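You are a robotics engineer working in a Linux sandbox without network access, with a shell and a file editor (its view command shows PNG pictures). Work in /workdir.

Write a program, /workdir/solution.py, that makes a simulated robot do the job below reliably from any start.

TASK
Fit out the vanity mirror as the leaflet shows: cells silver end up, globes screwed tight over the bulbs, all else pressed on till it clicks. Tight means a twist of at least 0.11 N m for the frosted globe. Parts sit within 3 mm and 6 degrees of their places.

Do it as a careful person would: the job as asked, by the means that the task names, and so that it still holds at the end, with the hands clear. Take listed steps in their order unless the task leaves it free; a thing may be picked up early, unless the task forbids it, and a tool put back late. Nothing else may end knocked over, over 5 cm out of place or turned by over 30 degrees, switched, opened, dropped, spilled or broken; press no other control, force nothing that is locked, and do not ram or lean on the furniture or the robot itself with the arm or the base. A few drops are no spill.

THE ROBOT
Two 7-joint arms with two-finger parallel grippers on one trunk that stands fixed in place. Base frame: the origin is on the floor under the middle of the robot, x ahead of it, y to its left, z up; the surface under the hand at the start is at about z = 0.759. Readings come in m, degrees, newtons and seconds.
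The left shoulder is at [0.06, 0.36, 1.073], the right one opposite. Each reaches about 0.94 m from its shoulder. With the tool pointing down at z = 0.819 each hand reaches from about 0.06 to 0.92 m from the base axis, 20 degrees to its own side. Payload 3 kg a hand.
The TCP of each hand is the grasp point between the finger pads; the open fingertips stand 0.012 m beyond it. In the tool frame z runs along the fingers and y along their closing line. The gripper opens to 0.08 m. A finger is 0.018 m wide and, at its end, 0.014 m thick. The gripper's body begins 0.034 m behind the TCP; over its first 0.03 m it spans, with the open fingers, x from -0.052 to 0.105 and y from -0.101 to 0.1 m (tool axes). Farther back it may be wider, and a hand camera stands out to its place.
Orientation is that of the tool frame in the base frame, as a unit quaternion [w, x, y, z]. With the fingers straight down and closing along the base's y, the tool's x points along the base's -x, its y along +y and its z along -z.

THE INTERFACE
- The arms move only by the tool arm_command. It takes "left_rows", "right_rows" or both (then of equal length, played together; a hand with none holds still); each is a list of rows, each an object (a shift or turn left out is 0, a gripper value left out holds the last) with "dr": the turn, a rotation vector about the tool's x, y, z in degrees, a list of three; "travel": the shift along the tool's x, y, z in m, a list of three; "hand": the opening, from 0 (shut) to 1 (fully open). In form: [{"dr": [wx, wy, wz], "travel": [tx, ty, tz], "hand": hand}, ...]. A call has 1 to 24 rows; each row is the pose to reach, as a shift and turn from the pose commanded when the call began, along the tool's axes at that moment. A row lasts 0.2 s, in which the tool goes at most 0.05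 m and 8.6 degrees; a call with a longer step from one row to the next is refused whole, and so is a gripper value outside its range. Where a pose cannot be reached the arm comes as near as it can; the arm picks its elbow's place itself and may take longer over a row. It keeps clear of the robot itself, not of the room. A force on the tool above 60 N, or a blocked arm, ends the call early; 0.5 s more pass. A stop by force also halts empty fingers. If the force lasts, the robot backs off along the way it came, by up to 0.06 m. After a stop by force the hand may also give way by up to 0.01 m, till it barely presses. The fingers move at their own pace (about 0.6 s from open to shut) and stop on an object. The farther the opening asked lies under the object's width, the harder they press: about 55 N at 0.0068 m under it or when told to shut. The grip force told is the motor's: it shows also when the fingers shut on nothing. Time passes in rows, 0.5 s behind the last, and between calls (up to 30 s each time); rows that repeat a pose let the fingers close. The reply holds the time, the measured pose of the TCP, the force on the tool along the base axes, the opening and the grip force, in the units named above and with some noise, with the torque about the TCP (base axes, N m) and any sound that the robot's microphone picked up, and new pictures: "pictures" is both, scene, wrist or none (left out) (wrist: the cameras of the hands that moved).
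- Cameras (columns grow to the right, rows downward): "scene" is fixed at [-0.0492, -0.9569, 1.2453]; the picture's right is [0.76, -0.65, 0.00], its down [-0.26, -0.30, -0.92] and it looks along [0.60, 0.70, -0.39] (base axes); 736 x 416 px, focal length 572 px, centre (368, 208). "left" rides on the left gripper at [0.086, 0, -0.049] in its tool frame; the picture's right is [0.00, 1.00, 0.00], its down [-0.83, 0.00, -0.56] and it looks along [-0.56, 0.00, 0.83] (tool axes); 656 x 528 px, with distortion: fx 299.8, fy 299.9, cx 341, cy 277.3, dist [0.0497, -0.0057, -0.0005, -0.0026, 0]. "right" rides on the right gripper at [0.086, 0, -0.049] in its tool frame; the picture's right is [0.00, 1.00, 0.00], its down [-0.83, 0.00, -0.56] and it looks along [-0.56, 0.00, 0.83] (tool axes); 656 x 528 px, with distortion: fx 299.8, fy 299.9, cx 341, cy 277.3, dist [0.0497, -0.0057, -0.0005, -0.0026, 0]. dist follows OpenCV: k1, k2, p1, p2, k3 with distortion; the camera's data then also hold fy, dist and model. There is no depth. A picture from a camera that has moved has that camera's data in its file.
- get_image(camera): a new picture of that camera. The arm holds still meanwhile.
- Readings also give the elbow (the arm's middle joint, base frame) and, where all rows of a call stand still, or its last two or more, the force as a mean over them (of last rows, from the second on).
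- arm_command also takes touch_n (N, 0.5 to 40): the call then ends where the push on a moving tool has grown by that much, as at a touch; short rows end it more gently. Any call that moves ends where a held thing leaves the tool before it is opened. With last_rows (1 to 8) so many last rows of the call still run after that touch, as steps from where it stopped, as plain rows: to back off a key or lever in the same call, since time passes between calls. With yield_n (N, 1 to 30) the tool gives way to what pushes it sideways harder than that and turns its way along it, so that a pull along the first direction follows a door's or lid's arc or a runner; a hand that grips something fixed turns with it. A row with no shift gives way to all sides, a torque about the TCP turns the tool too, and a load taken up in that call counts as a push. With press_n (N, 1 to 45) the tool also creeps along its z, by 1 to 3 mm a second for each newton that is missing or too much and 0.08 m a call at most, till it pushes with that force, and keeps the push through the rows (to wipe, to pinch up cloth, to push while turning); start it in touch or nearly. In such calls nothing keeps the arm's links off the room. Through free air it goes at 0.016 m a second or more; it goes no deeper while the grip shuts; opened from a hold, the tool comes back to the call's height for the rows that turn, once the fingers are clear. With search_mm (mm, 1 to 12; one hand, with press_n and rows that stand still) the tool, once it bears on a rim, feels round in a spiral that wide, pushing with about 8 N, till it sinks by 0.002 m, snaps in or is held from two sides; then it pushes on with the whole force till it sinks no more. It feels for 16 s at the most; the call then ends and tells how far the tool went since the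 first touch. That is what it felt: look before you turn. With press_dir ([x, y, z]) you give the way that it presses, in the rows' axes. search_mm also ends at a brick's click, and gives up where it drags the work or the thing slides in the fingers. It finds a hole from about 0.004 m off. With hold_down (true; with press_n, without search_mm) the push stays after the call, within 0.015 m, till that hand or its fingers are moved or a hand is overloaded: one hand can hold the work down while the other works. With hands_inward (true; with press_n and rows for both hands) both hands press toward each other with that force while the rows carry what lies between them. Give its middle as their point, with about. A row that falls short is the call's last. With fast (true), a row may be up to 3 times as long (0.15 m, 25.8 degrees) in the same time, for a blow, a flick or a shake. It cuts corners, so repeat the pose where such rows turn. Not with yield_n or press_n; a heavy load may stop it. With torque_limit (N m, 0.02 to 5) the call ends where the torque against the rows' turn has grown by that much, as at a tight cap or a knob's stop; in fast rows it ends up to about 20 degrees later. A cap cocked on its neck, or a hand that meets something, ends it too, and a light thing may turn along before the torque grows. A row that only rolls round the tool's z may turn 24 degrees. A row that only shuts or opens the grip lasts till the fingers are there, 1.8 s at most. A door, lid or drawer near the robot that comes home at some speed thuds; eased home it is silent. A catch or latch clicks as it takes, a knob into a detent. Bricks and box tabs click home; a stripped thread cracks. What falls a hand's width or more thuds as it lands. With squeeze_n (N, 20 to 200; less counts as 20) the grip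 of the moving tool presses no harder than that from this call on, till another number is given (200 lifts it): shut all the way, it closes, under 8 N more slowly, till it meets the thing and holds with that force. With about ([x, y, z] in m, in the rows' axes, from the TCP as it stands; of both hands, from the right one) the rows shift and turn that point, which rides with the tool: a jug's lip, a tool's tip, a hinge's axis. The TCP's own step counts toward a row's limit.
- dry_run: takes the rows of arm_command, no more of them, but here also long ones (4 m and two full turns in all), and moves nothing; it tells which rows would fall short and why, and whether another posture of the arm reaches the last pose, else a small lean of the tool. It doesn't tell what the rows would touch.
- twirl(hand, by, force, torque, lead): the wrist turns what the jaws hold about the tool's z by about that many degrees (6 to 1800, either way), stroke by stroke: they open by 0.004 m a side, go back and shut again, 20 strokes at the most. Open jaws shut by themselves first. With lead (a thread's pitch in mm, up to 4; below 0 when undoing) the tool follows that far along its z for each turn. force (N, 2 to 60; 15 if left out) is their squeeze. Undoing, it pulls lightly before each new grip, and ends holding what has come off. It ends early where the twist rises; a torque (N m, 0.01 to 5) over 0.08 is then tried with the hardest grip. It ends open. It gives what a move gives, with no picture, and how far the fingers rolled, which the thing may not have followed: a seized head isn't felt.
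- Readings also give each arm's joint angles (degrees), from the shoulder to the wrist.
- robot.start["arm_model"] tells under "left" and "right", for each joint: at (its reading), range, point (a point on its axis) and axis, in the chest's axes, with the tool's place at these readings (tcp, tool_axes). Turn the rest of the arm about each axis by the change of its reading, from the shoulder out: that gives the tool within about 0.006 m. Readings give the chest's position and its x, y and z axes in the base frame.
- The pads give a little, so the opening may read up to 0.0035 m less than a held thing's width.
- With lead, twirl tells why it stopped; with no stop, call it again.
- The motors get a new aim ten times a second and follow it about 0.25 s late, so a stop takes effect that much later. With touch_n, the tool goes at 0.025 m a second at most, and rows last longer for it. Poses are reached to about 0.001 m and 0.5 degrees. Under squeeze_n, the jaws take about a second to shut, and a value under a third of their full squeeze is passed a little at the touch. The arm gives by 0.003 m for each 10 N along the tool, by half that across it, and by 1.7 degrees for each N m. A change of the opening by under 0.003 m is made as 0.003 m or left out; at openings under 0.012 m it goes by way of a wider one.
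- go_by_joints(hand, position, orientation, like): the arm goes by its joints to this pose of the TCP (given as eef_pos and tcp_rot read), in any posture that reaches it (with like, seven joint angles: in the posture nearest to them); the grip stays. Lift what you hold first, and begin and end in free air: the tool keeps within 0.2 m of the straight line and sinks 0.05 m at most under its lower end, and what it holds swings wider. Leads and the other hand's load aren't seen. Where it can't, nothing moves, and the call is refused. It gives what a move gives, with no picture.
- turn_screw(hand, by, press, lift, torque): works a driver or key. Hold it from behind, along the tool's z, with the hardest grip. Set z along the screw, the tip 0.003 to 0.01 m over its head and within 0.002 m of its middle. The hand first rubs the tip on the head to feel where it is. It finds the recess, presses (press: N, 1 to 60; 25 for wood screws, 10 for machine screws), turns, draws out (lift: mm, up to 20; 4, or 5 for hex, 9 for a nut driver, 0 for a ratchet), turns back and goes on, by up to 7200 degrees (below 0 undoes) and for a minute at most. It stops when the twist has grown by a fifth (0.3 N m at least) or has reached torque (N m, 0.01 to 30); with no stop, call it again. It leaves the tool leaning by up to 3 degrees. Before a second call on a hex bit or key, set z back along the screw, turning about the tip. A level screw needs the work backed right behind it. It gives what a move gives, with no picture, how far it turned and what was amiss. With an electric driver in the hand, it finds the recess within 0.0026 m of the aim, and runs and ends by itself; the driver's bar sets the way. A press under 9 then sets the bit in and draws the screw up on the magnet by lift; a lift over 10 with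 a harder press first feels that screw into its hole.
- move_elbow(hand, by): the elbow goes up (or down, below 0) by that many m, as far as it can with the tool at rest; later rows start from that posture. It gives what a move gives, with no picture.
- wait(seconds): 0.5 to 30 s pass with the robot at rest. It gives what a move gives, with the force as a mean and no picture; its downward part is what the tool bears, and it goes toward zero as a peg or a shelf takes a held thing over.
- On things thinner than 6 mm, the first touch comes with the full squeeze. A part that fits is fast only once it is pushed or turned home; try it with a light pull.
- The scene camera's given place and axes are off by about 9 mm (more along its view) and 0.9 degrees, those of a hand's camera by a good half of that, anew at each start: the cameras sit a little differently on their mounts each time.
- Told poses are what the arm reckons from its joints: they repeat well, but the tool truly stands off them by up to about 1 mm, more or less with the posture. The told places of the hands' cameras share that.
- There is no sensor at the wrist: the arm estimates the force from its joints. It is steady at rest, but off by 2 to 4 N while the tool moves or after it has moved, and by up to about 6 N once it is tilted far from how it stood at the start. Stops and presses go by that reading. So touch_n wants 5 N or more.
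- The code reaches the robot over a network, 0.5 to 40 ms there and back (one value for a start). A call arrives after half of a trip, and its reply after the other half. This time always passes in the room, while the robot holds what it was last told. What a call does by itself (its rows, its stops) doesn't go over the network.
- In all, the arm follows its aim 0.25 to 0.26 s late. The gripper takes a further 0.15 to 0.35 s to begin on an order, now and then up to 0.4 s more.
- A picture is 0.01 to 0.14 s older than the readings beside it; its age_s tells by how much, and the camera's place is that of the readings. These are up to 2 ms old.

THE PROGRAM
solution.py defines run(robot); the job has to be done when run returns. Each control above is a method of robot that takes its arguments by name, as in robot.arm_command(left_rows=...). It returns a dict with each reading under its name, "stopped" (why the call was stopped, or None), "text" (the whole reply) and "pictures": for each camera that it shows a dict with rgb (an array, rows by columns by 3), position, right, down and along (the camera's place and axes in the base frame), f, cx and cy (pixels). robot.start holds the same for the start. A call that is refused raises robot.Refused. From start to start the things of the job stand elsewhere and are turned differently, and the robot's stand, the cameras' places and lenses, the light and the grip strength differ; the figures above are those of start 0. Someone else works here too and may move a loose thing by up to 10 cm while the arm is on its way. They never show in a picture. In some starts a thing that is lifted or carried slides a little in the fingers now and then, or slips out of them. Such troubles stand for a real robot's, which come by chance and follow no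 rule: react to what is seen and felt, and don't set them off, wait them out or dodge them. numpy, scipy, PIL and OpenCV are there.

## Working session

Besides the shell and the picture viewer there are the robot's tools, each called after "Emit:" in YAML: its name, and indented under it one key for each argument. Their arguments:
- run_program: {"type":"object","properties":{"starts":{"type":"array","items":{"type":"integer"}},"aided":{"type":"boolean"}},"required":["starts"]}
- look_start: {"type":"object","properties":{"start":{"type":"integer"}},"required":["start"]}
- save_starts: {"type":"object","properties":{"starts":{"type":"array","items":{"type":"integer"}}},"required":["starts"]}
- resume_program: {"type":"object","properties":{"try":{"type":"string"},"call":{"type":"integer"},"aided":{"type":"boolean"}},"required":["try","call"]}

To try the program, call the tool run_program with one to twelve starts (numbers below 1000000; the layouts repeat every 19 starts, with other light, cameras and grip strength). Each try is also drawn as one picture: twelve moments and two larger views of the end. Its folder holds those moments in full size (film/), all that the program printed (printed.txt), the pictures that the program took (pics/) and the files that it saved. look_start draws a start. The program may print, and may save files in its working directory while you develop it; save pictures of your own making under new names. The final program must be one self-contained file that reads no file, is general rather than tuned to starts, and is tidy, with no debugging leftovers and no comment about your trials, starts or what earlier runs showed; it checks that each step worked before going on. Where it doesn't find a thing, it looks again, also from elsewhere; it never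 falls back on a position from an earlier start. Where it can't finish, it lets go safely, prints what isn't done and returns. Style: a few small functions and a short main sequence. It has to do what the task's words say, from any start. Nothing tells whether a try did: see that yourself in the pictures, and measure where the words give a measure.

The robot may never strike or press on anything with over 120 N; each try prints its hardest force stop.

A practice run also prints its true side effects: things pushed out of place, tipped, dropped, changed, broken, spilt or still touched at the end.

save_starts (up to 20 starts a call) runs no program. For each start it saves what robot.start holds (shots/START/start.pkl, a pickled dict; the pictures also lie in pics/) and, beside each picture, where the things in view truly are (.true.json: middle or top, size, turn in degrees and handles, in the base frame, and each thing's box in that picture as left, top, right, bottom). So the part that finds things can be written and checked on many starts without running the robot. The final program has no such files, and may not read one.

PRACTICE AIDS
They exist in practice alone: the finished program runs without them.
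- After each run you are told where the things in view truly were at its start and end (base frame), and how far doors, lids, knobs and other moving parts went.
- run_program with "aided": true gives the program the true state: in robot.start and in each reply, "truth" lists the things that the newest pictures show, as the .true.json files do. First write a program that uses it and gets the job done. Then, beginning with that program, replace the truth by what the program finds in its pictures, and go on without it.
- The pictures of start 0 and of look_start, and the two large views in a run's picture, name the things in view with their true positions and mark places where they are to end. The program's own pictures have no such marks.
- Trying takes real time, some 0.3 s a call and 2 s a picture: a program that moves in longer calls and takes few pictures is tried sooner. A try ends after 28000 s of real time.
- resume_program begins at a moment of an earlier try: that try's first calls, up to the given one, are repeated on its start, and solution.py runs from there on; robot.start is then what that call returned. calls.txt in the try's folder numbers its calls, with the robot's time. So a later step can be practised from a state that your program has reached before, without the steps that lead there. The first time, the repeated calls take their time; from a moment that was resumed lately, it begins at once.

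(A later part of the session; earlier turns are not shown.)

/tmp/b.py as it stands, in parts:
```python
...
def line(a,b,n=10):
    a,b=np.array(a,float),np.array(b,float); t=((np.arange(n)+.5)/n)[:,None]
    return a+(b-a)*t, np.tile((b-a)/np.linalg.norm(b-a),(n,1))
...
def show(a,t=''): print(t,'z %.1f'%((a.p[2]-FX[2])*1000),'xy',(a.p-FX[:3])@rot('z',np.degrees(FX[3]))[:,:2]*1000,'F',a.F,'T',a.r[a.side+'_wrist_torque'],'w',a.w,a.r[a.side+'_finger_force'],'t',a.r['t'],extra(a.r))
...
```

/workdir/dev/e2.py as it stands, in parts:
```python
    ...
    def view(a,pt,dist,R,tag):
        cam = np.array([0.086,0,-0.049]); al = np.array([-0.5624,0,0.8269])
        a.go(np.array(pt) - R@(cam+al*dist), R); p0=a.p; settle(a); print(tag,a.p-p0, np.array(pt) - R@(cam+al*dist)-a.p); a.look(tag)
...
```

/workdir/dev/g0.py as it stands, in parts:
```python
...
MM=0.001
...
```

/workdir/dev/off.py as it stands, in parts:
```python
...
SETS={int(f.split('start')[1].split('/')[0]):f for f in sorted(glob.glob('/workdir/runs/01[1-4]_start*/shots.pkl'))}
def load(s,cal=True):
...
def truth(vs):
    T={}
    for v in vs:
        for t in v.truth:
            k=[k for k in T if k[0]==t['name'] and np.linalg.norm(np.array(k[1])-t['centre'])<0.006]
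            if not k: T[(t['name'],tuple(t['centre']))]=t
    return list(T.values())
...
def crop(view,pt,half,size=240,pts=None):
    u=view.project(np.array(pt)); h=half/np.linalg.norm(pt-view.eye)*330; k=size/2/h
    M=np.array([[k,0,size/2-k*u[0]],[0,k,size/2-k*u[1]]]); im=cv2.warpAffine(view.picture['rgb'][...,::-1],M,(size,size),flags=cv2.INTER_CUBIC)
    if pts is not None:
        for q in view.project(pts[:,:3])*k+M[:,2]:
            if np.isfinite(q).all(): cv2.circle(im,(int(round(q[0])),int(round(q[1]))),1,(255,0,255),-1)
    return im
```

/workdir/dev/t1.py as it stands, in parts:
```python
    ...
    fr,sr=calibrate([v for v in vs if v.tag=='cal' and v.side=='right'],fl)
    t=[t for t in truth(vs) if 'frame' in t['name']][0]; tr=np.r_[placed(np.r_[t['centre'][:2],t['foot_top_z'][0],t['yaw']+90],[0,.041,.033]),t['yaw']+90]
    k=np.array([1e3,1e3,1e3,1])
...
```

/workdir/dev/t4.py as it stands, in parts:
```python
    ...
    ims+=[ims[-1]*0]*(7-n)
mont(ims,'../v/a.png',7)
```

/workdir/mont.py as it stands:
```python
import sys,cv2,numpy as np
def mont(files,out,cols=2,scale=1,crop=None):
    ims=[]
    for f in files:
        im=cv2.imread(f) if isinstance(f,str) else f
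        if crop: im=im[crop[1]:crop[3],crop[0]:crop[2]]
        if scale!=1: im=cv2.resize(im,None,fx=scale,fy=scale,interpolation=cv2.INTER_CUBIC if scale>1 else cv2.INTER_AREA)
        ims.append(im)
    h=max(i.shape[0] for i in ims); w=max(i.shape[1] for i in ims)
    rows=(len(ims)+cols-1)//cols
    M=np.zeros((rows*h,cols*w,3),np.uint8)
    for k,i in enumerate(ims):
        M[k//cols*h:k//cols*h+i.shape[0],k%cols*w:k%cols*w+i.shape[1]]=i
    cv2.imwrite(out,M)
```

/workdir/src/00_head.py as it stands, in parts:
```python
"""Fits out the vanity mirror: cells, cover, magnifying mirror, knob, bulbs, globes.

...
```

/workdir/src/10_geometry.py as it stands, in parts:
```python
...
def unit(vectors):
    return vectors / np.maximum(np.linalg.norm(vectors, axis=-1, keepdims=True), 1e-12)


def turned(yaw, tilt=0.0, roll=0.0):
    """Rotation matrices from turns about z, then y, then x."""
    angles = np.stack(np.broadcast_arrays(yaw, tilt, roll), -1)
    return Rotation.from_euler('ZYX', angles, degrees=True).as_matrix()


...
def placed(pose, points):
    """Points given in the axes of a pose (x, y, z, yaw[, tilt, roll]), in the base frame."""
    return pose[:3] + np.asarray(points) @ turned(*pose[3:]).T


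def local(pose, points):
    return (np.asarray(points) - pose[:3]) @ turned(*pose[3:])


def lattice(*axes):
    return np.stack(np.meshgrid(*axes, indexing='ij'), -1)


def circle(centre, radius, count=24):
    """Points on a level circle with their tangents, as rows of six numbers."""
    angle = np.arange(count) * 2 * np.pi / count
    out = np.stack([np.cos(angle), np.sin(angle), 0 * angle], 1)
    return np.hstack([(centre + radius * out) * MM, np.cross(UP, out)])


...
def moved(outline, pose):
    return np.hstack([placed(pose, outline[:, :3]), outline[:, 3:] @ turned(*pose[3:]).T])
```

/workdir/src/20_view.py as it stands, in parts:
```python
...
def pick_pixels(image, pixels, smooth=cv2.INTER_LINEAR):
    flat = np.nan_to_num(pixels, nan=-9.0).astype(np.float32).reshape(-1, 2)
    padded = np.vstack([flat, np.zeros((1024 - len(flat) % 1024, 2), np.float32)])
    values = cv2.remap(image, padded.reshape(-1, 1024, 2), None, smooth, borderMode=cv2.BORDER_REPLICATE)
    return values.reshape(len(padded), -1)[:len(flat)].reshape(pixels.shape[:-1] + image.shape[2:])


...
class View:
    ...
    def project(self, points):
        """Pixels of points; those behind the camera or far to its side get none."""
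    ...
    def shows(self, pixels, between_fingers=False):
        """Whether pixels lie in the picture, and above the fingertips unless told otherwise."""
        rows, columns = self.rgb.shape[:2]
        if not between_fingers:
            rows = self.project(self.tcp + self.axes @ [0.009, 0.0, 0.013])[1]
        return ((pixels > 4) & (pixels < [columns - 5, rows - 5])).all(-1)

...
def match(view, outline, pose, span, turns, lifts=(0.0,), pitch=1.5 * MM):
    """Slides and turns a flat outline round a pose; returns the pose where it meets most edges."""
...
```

View /workdir/v/a.png

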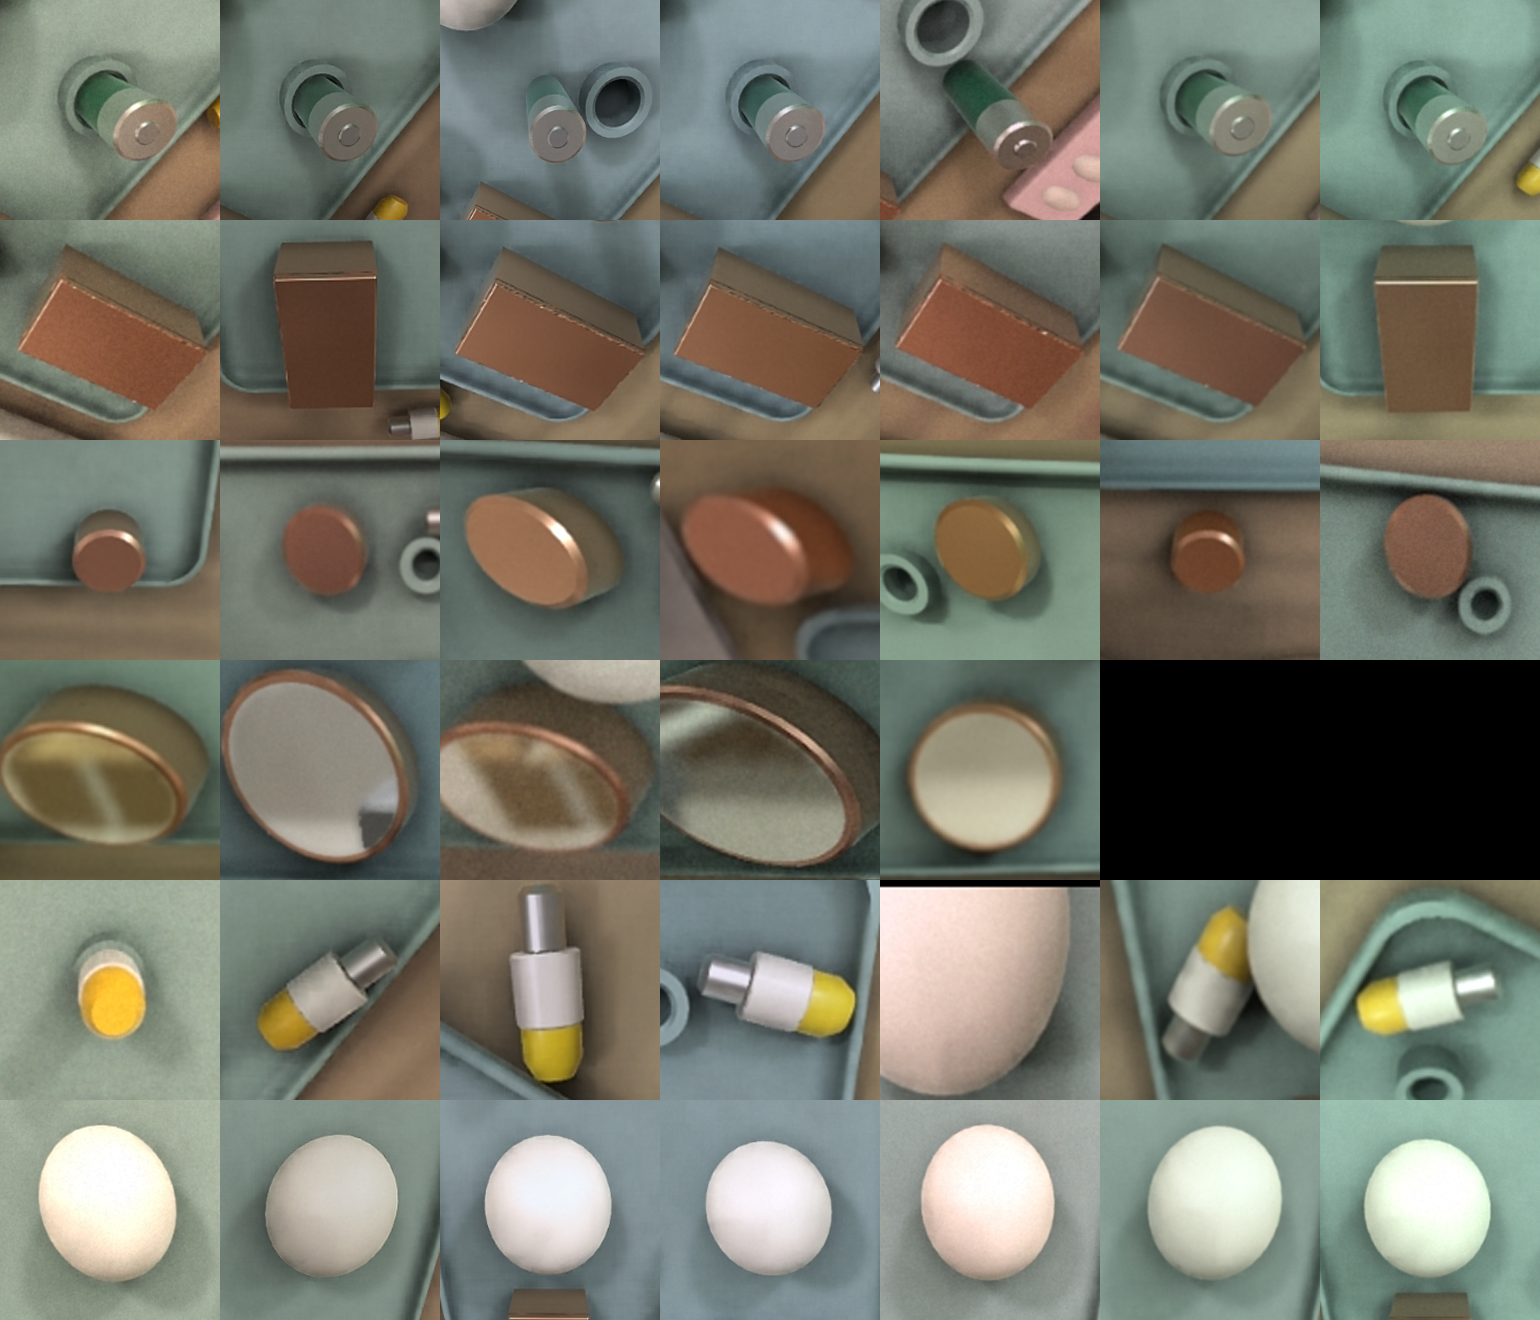

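```bash
cd /workdir/dev && cat > t5.py <<'E'
from off import *
ims=[]
for s in (20,21,25,31):
    vs,cams,fr=load(s)
    xs=np.arange(-200,250,0.7)*MM; ys=np.arange(-560,500,0.7)*MM
    P=placed(fr,lattice(xs,ys,[-0.028])[:,:,0])
    L=[v for v in vs if v.tag in('tray',)]
    best=np.full(P.shape[:2],9.); im=np.zeros(P.shape,np.uint8)
    for v in L:
        u=v.project(P); d=np.linalg.norm((P-v.eye)[...,:2],axis=2); m=v.shows(u)&(d<best); best[m]=d[m]; im[m]=pick_pixels(v.picture['rgb'],u,cv2.INTER_CUBIC)[m]
    im=im[...,::-1].copy()
    for k in range(-500,501,100): cv2.line(im,(int((k+560)/.7),0),(int((k+560)/.7),12),(0,0,255),1); cv2.putText(im,str(k),(int((k+560)/.7),24),0,.45,(0,0,255))
    for k in range(-100,201,100): cv2.line(im,(0,int((k+200)/.7)),(12,int((k+200)/.7)),(0,0,255),1); cv2.putText(im,str(k),(14,int((k+200)/.7)),0,.45,(0,0,255))
    ims.append(im)
mont(ims[:3],'../v/a.png',1)
E
python t5.py
```

```text
(no output)
```

View /workdir/v/a.png

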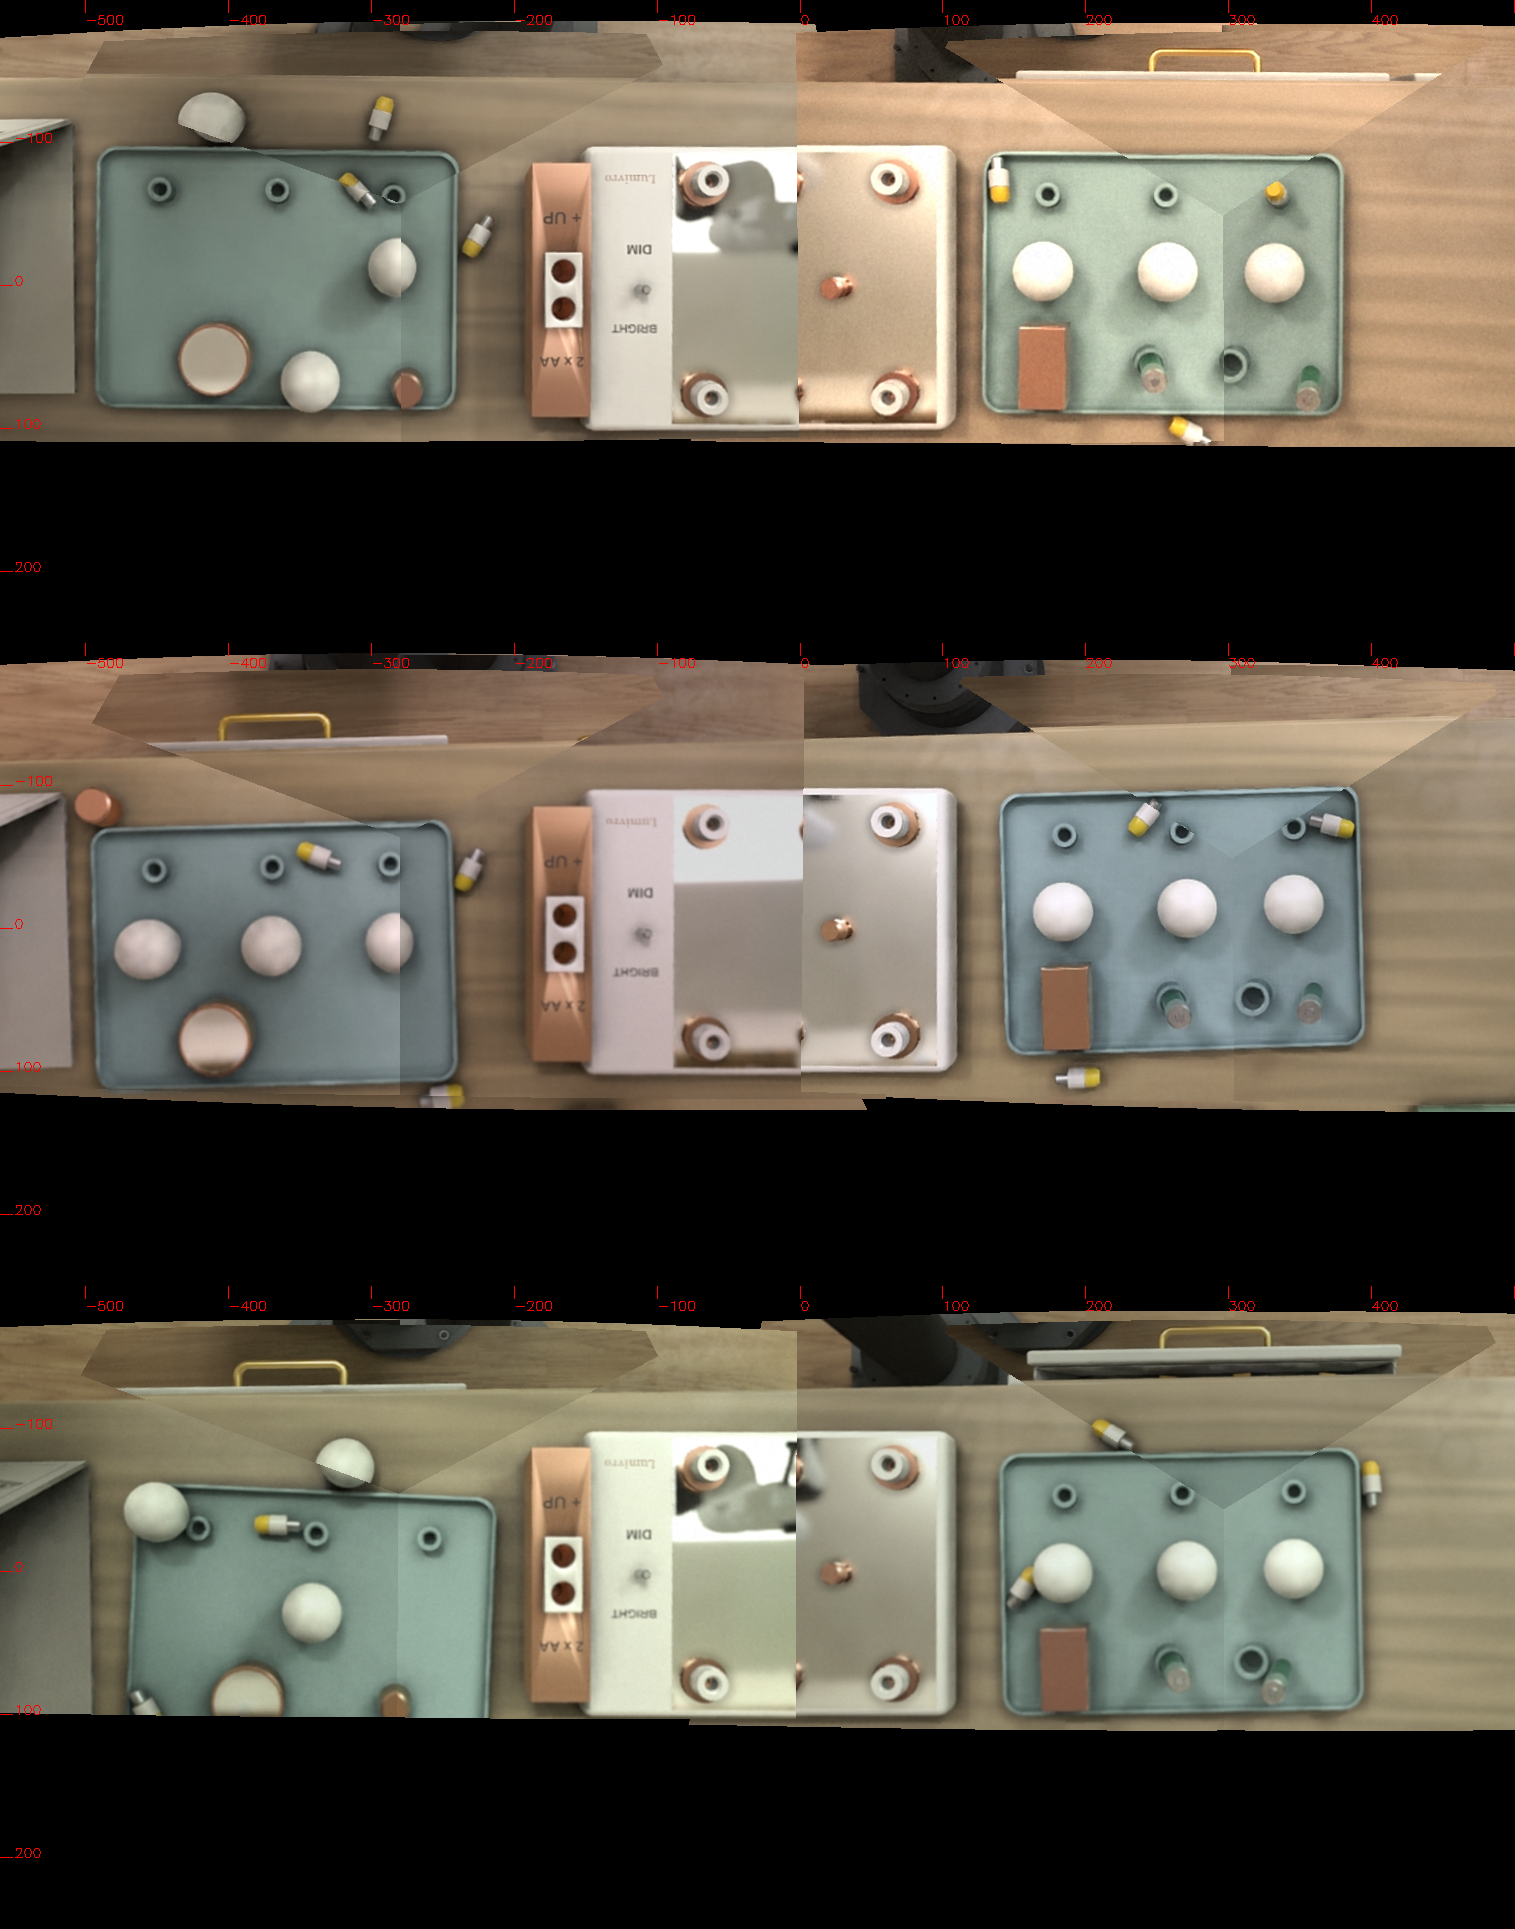

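```bash
cd /workdir/dev && cat > t6.py <<'E'
from off import *
def rect(a,b,z,n=30,c=12):
    t=np.linspace(-1,1,n); L=[]
    for s in (-1,1):
        L+=[[s*a,k*(b-c),z,0,1,0] for k in t]+[[k*(a-c),s*b,z,1,0,0] for k in t]
    L=np.array(L,float); L[:,:3]*=MM; return L
ims=[]
for s in SETS:
    vs,cams,fr=load(s)
    V=[v for v in vs if v.side=='left' and (v.tag=='tray' or 'near' in v.tag)]
    g=np.r_[placed(fr,[0,0.26,-0.033]),fr[3]]
    p=match(V[0],rect(90,125,0),g+[0,0,0.012,0],0.05,np.arange(-12,12.1,1.5))-[0,0,0.012,0]
    def model(x):
        out=[]
        for v in V:
            o=moved(rect(x[4],x[5],x[6]),x[:4]); nrm=np.cross(o[:,3:],UP); nrm*=np.sign(((o[:,:3]-x[:3])*nrm).sum(1))[:,None]
            out.append((v,o,((v.eye-o[:,:3])*nrm).sum(1)<0.0))
        return out
    x,sh=fit(model,np.r_[p,90,125,12],[.003,.003,0,1,2,2,5],(5,4,3,2,2))
    # rings
    res=[]
    for c,ro,ri in (([-62,-80],8,4.5),([-62,0],8,4.5),([-62,80],8,4.5),([50,50],11,7.5)):
        p2=match(V[0],np.vstack([circle([0,0,0],ro),circle([0,0,0],ri)]),np.r_[placed(x[:4],np.r_[c,15]*MM),0],0.012,[0],pitch=0.0007)
        l=local(x[:4],p2[:3])*1000
        y,s2=fit(lambda y:[(v,moved(np.vstack([circle(y[:3],y[3]),circle(y[:3],y[4])]),x[:4]),True) for v in V],[*l,ro,ri],[2,2,5,1,1],(4,3,2,2))
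        res.append('%s %.2f'%(y.round(1),s2))
    print(s,x[4:].round(1),'%.2f'%sh,*res)
E
python t6.py
```

```text
20 [ 88.7 124.9  10.2] 0.93 [-61.1 -80.   13.5   8.    4.5] 0.83 [-61.   -0.1  13.4   8.    4.4] 0.82 [-64.8  87.8  15.3   7.8   3.9] 0.37 [54.  49.5 16.2 10.1  7.7] 0.46
24 [ 89.  124.7   9.3] 0.70 [-61.1 -79.   14.2   8.    4.7] 0.65 [-61.1   0.7  13.5   7.9   4.7] 0.70 [-61.2  80.9  13.1   8.    4.5] 0.77 [52.4 48.3 15.3 10.6  7.7] 0.33
19 [ 88.9 125.1   9.8] 0.86 [-64.  -81.3  15.6   7.2   4.2] 0.40 [-60.9   0.1  13.3   8.    4.5] 0.75 [-61.   80.2  13.4   8.    4.5] 0.73 [53.1 49.9 17.4  8.7  7.6] 0.55
21 [ 90.7 124.9  10.3] 0.75 [-63.1 -80.2  13.7   8.    4.5] 0.90 [-63.1  -0.2  13.6   8.    4.7] 0.78 [-63.1  79.9  13.5   8.    4.5] 0.85 [51.1 50.  17.5  8.   7.6] 0.77
22 [ 88.6 124.4  11.4] 0.80 [-61.2 -79.8  14.5   8.    4.4] 0.81 [-61.1   0.1  14.3   7.9   4.6] 0.76 [-61.   79.8  13.6   8.    4.5] 0.82 [53.1 50.8 17.3  9.2  7.7] 0.48
25 [ 90.5 123.7  10.5] 0.80 [-63.  -78.9  13.6   8.    4.4] 0.91 [-63.    1.2  13.9   8.    4.7] 0.79 [-62.9  81.1  13.5   8.    4.4] 0.85 [51.9 50.8 16.4 10.3  7.7] 0.48
28 [ 90.7 123.5  10.8] 0.72 [-63.3 -78.9  13.4   7.9   4.4] 0.85 [-63.3   1.   13.7   8.    4.7] 0.79 [-63.4  81.1  13.4   8.    4.6] 0.83 [50.1 48.1 15.4 11.1  7.3] 0.33
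29 [ 89.3 125.4  10.7] 0.55 [-61.7 -77.3  13.5   8.    4.5] 0.83 [-61.8   2.8  14.    8.    4.7] 0.72 [-61.8  82.9  13.8   8.    4.5] 0.81 [52.8 52.9 16.  10.1  7.9] 0.43
31 [ 89.8 123.8  10.1] 0.92 [-59.9 -78.9  13.4   7.9   4.3] 0.88 [-59.8   1.1  13.6   8.    4.3] 0.76 [-59.9  81.1  13.3   8.    4.4] 0.80 [52.2 48.7 16.  11.3  6.8] 0.30
34 [ 90.5 123.5  10.9] 0.73 [-63.2 -79.3  13.1   8.    4.3] 0.77 [-63.2   0.9  13.4   8.    4.5] 0.82 [-63.1  81.1  13.1   8.1   4.4] 0.81 [50.1 48.3 14.9 11.8  6.9] 0.33
36 [ 88.  124.5  11.3] 0.83 [-60.9 -79.9  13.6   7.9   4.4] 0.67 [-60.8   0.2  13.6   8.    4.4] 0.69 [-60.9  79.9  13.7   8.    4.6] 0.77 [53.1 49.9 18.2 10.5  7.5] 0.76
37 [ 88.3 123.4  10.8] 0.86 [-61.  -78.9  13.8   8.    4.4] 0.87 [-60.9   1.   13.4   8.    4.3] 0.79 [-60.9  81.2  13.2   8.    4.4] 0.86 [53.3 50.9 17.3 10.3  7.6] 0.61
```

```bash
cd /workdir && cat > src/40_parts.py <<'E'
# ---------------------------------------------------------------- the parts

@dataclass(frozen=True)
class Kind:
    """The shape of a part, measured up its axis from its foot."""
    name: str
    count: int
    height: float
    radius: float
    tubes: tuple = ()   # radius, from, to
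    rims: tuple = ()    # radius, where, and which way its flat face looks (0: it has none)
    spots: tuple = ()   # where on the axis which colour shows
    ball: float = 0.0   # where the centre of a ball lies
    length: float = 0.0  # the long side of a box


CELL = Kind('cell', 2, 50, 7, tubes=((7, 1, 48),), rims=((7, 0, -1), (7, 35, 0), (6.8, 49, 1), (2.6, 49.6, 1)),
            spots=((49, 'pale'),))
COVER = Kind('cover', 1, 24, 15, spots=((24, 'copper'),), length=53)
MIRROR = Kind('magnifying mirror', 1, 16, 24, tubes=((24, 1, 14),), rims=((24, 0, -1), (23.6, 15, 1), (21.5, 16, 1)))
KNOB = Kind('knob', 1, 16, 12, tubes=((12, 1, 14),), rims=((12, 0, -1), (11.6, 15, 1)), spots=((16, 'copper'),))
BULB = Kind('bulb', 6, 31, 6.5, tubes=((4, 0.5, 8.5), (6.5, 9.5, 21), (6, 22, 26)),
            rims=((4, 0, -1), (6.5, 9, -1), (6.3, 21.5, 0), (3.8, 31, 1)), spots=((26.5, 'yellow'),))
GLOBE = Kind('globe', 6, 39, 18, tubes=((12.5, 0.5, 7),), rims=((12.5, 0, -1),), spots=((21, 'pale'),), ball=21)
KINDS = [CELL, COVER, MIRROR, KNOB, BULB, GLOBE]


@dataclass(eq=False)
class Part:
    """A loose part: the middle of its axis, and its own axes, of which z runs from foot to top."""
    kind: Kind
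    centre: np.ndarray
    axes: np.ndarray
    merit: float = 0.0

    def at(self, along):
        return self.centre + self.axes[:, 2] * (along - self.kind.height / 2) * MM

    @property
    def upright(self):
        return self.axes[2, 2] > 0.96


def box_lines(kind, eye):
    half = np.array([kind.length / 2, kind.radius, kind.height / 2])
    for axis, signs in itertools.product(range(3), itertools.product((-1, 1), repeat=2)):
        others, along = [i for i in range(3) if i != axis], np.eye(3)[axis]
        points = np.linspace(-0.85, 0.85, round(half[axis] / 2))[:, None] * along * half
        points[:, others] = signs * half[others]
        yield points + [0, 0, half[2]], along, ((eye - [0, 0, half[2]])[..., others] * signs > half[others]).any(-1)


def round_lines(kind, eye):
    bearing, distance = np.arctan2(eye[..., 1], eye[..., 0]), np.hypot(eye[..., 0], eye[..., 1]) + 1e-6

    def outward(angle):
        return np.stack([np.cos(angle), np.sin(angle), 0 * angle], -1)

    for (radius, low, high), side in itertools.product(kind.tubes, (-1, 1)):
        out = outward(bearing + side * np.arccos(np.minimum(radius / distance, 1)))
        count = max(3, round((high - low) / 2.5))
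        steep = distance > 0.3 * np.abs(eye[..., 2] - high)
        yield radius * out + np.linspace(low, high, count)[:, None] * UP, UP, steep
    for radius, level, face in kind.rims:
        out = outward(np.linspace(0, 2 * np.pi, round(10 + 1.5 * radius), endpoint=False))
        facing = (out * eye).sum(-1) > radius + 0.1 * np.abs(eye[..., 2] - level)
        yield radius * out + level * UP, np.cross(UP, out), facing | (face * (eye[..., 2] - level) > 0)


def ball_lines(kind, eye):
    """The ball's limb, and those lines of its neck that the ball does not hide."""
    sight = eye - kind.ball * UP
    way, sine = unit(sight), kind.radius / np.linalg.norm(sight, axis=-1, keepdims=True)
    across = unit(np.cross(way, [0.01, 0.02, 1.0]))
    angle = np.linspace(0, 2 * np.pi, 40, endpoint=False)[:, None]
    out = across * np.cos(angle) + np.cross(way, across) * np.sin(angle)
    limb = kind.radius * (way * sine + out * np.sqrt(1 - sine ** 2))
    yield limb + kind.ball * UP, np.cross(way, out), limb[..., 2] > -0.65 * kind.radius
    for points, along, visible in round_lines(kind, eye):
        ray = unit(eye - points)
        beside = np.linalg.norm(np.cross(kind.ball * UP - points, ray), axis=-1) > kind.radius + 0.5
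        yield points, along, visible & (beside | (((kind.ball * UP - points) * ray).sum(-1) < 0))


def silhouette(kind, centres, axes, eye):
    """The outline of a part, or of many, as seen from a place, and which of its points show."""
    middle = kind.height / 2 * UP
    own_eye = ((eye - centres)[..., None, :] @ axes) / MM + middle
    lines, visible = [], []
    for points, along, shows in (ball_lines if kind.ball else box_lines if kind.length else round_lines)(kind, own_eye):
        shape = own_eye.shape[:-2] + points.shape[-2:]
        lines.append(np.stack([np.broadcast_to((points - middle) * MM, shape), np.broadcast_to(along, shape)], -2))
        visible.append(np.broadcast_to(shows, shape[:-1]))
    lines = np.concatenate(lines, -3)
    lines = (lines.reshape(lines.shape[:-3] + (-1, 3)) @ np.swapaxes(axes, -1, -2)).reshape(lines.shape[:-2] + (6,))
    lines[..., :3] += centres[..., None, :]
    return lines, np.concatenate(visible, -1)


def refine(part, views, slack, reaches, basis=np.eye(3), between_fingers=False):
    """Fits a part to pictures; slack bounds its shift (mm) and turn along the axes of basis."""
    def changed(numbers):
        turn = Rotation.from_rotvec(basis @ numbers[3:], degrees=True).as_matrix()
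        return part.centre + basis @ numbers[:3] * MM, turn @ part.axes

    def model(numbers):
        return [(view, *silhouette(part.kind, *changed(numbers), view.eye)) for view in views]

    numbers, merit = fit(model, np.zeros(6), slack, reaches, between_fingers)
    return Part(part.kind, *changed(numbers), merit)


E
cat > dev/t7.py <<'E'
from off import *
NAMES={'cell':CELL,'cover':COVER,'magni':MIRROR,'knob':KNOB,'bulb':BULB,'globe':GLOBE}
def tpart(t):
    k=[k for n,k in NAMES.items() if n in t['name']][0]
    return Part(k,np.array(t['centre']),turned(t['yaw']+(90 if k is COVER else 0),90 if t['tilt']>45 else 0))
def inview(v,p): 
    o,vis=silhouette(p.kind,p.centre,p.axes,v.eye); return v.shows(v.project(o[:,:3])).mean()>0.95
if __name__=='__main__':
  ims=[]
  for name,k in NAMES.items():
    n=0; OFF=[];VIS=[];E=[]
    for s in SETS:
        vs,cams,fr=load(s)
        for t in truth(vs):
            if name not in t['name']: continue
            p=tpart(t); side='left' if local(fr,p.centre)[1]>0 else 'right'
            V=[v for v in vs if v.side==side and inview(v,p) and np.linalg.norm(v.eye-p.centre)<0.3]
            if len(V)<3: continue
            q=refine(p,V,[2,2,2,0,0,5 if (k is COVER or not p.upright) else 0],(4,3,2,2)); E.append([*(q.centre-p.centre)*1000,q.merit])
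            v=min(V,key=lambda v:np.linalg.norm(v.eye-p.centre))
            if n<7 and np.linalg.norm(v.eye-p.centre)<0.17 and np.random.rand()<(0.3 if k.count>2 else 1):
                o,vis=silhouette(k,q.centre,q.axes,v.eye); ims.append(crop(v,q.centre,0.034 if name!='bulb' else 0.022,220,o[vis])); n+=1
    ims+=[ims[-1]*0]*(7-n); E=np.array(E); print(name,len(E),E.mean(0),E.std(0),E[:,3].min())
  mont(ims,'../v/a.png',7)
E
cd dev && python t7.py
```

```text
cell 19 [-0.13  0.12  0.23  0.61] [0.48 0.53 0.54 0.06] 0.5
cover 10 [ 0.16 -0.08 -0.6   0.76] [0.47 0.59 0.55 0.06] 0.6785714285714286
magni 1 [ 0.11 -0.55  0.99  0.68] [0. 0. 0. 0.] 0.6756756756756757
knob 7 [-0.16 -0.15 -0.48  0.7 ] [0.4  0.26 0.62 0.08] 0.5625
bulb 54 [ 0.02 -0.2  -0.06  0.52] [0.55 0.47 0.74 0.15] 0.2829581993569132
globe 61 [-0.57  0.38  1.68  0.47] [0.43 0.48 0.74 0.04] 0.3562231759656652
```

View /workdir/v/a.png

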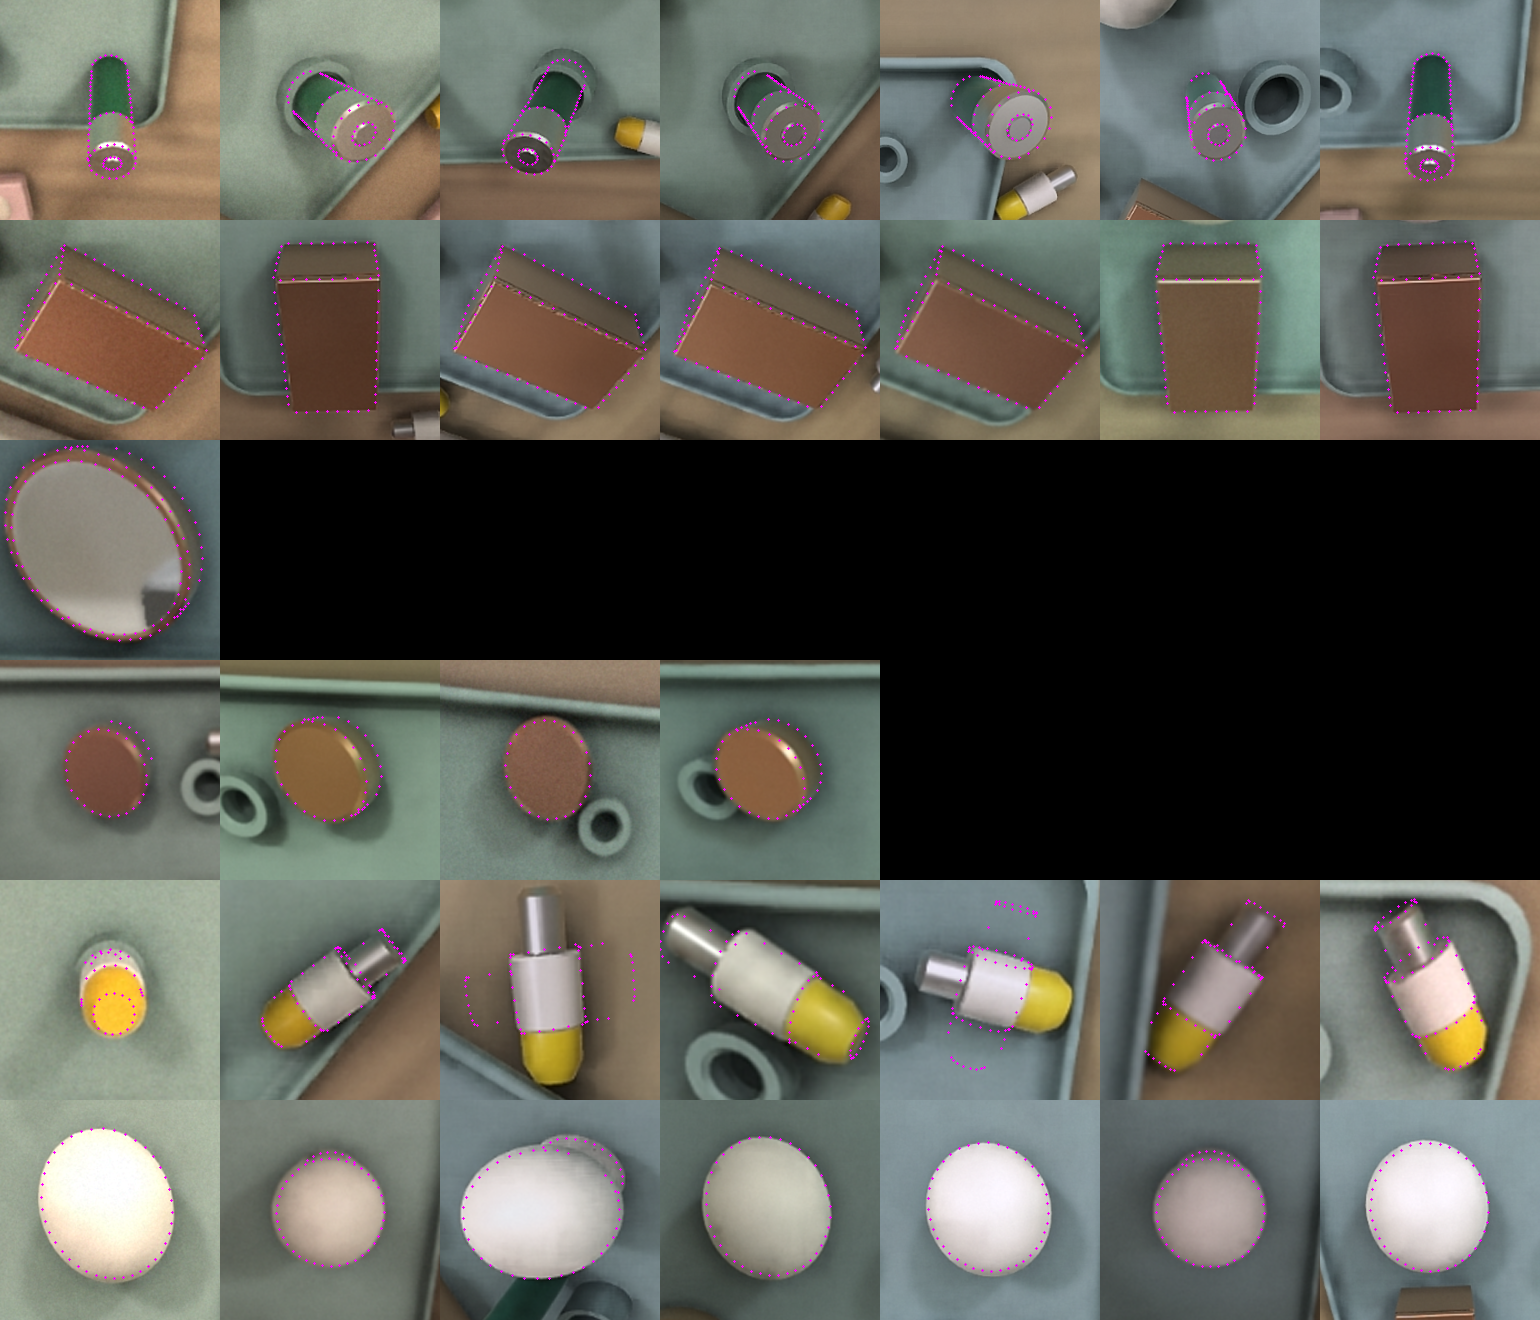

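```bash
cd /workdir/dev && cat > t8.py <<'E'
from t7 import *
from dataclasses import replace
SH={
'globe':([18,22,13.5,0.5],lambda a:replace(GLOBE,radius=a[0],ball=a[1],tubes=((a[2],0.5,7),),rims=((a[2],a[3],-1),))),
'cell':([7,35,6.8,49,2.6,49.6],lambda a:replace(CELL,tubes=((a[0],14,48),),rims=((a[0],a[1],0),(6.8+1e-3*(a[2]-6.8),a[3],1),(2.6+1e-3*(a[4]-2.6),a[5],1)))),
'knob':([12,0,11.6,15],lambda a:replace(KNOB,tubes=((12,1,14),),rims=((a[0],0,-1),(11.6+0.2*np.tanh(a[2]-11.6),a[3],1)))),
'bulb':([4,6.5,6,0,9,21.5,31],lambda a:replace(BULB,tubes=((a[0],0.5,8.5),(a[1],9.5,21),(a[2],22,26)),rims=((4,a[3],-1),(6.5,a[4],-1),(6.3,a[5],0),(3.8,a[6],1)))),
}
for name,(a0,mk) in SH.items():
    R=[]
    for s in SETS:
        vs,cams,fr=load(s)
        for t in truth(vs):
            if name not in t['name']: continue
            p=tpart(t); side='left' if local(fr,p.centre)[1]>0 else 'right'
            V=[v for v in vs if v.side==side and inview(v,p) and np.linalg.norm(v.eye-p.centre)<0.3]
            if len(V)<3 or min(np.linalg.norm(v.eye-p.centre) for v in V)>0.2: continue
            if name=='bulb' and p.upright: continue
            q=refine(p,V,[2,2,2,0,0,5 if not p.upright else 0],(4,3,2,2))
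            if name=='bulb' and q.merit<0.5: continue
            h=(t['foot_top_z'][0]-(fr[2]-.033))*1000
            if q.upright: q.centre[2]=fr[2]-.033+(0.005 if h>2.5 else 0)+q.kind.height/2*MM
            n0=len(mk(a0).rims)
            def model(x):
                k=mk(np.array(a0)+x[3:])
                out=[]
                for v in V:
                    o,vis=silhouette(k,q.centre+x[:3]*MM,q.axes,v.eye); out.append((v,o,vis))
                return out
            try: x,sh=fit(model,np.zeros(3+len(a0)),[1,1,0 if q.upright else 1]+[0.6]*len(a0),(4,3,2,2))
            except ValueError: continue
            R.append([*(a0+x[3:]),sh])
    R=np.array(R); print(name,len(R),np.median(R,0),R.std(0))
sh=pickle.load(open('../runs/010_start0/shots.pkl','rb'))+pickle.load(open('../runs/009_start0/shots.pkl','rb'))+pickle.load(open('../runs/006_start0/shots.pkl','rb'))+pickle.load(open('../runs/007_start0/shots.pkl','rb'))
ims=[p['rgb'][250:528,200:480,::-1] for p in sh if p['tag'] in ('held',)]+[p['rgb'][250:528,200:480,::-1] for p in sh if p['tag'] in ('tw',)][:2]
mont(ims,'../v/a.png',5,1.15)
E
python t8.py
```

```text
globe 55 [18.92 20.82 13.52  0.45  0.91] [0.06 0.38 0.13 0.13 0.07]
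cell 0 nan nan
knob 6 [11.93  0.   12.25 14.42  0.73] [0.09 0.   0.14 0.15 0.1 ]
bulb 25 [ 3.93  6.49  6.07  0.56  9.24 21.08 30.7   0.75] [0.22 0.08 0.1  0.29 0.1  0.2  0.13 0.09]
numpy/_core/fromnumeric.py:3860: RuntimeWarning: Mean of empty slice.
  return _methods._mean(a, axis=axis, dtype=dtype,
numpy/_core/_methods.py:144: RuntimeWarning: invalid value encountered in scalar divide
  ret = ret.dtype.type(ret / rcount)
numpy/_core/_methods.py:222: RuntimeWarning: Degrees of freedom <= 0 for slice
  ret = _var(a, axis=axis, dtype=dtype, out=out, ddof=ddof,
numpy/_core/_methods.py:180: RuntimeWarning: invalid value encountered in divide
  arrmean = um.true_divide(arrmean, div, out=arrmean,
numpy/_core/_methods.py:214: RuntimeWarning: invalid value encountered in scalar divide
  ret = ret.dtype.type(ret / rcount)
```

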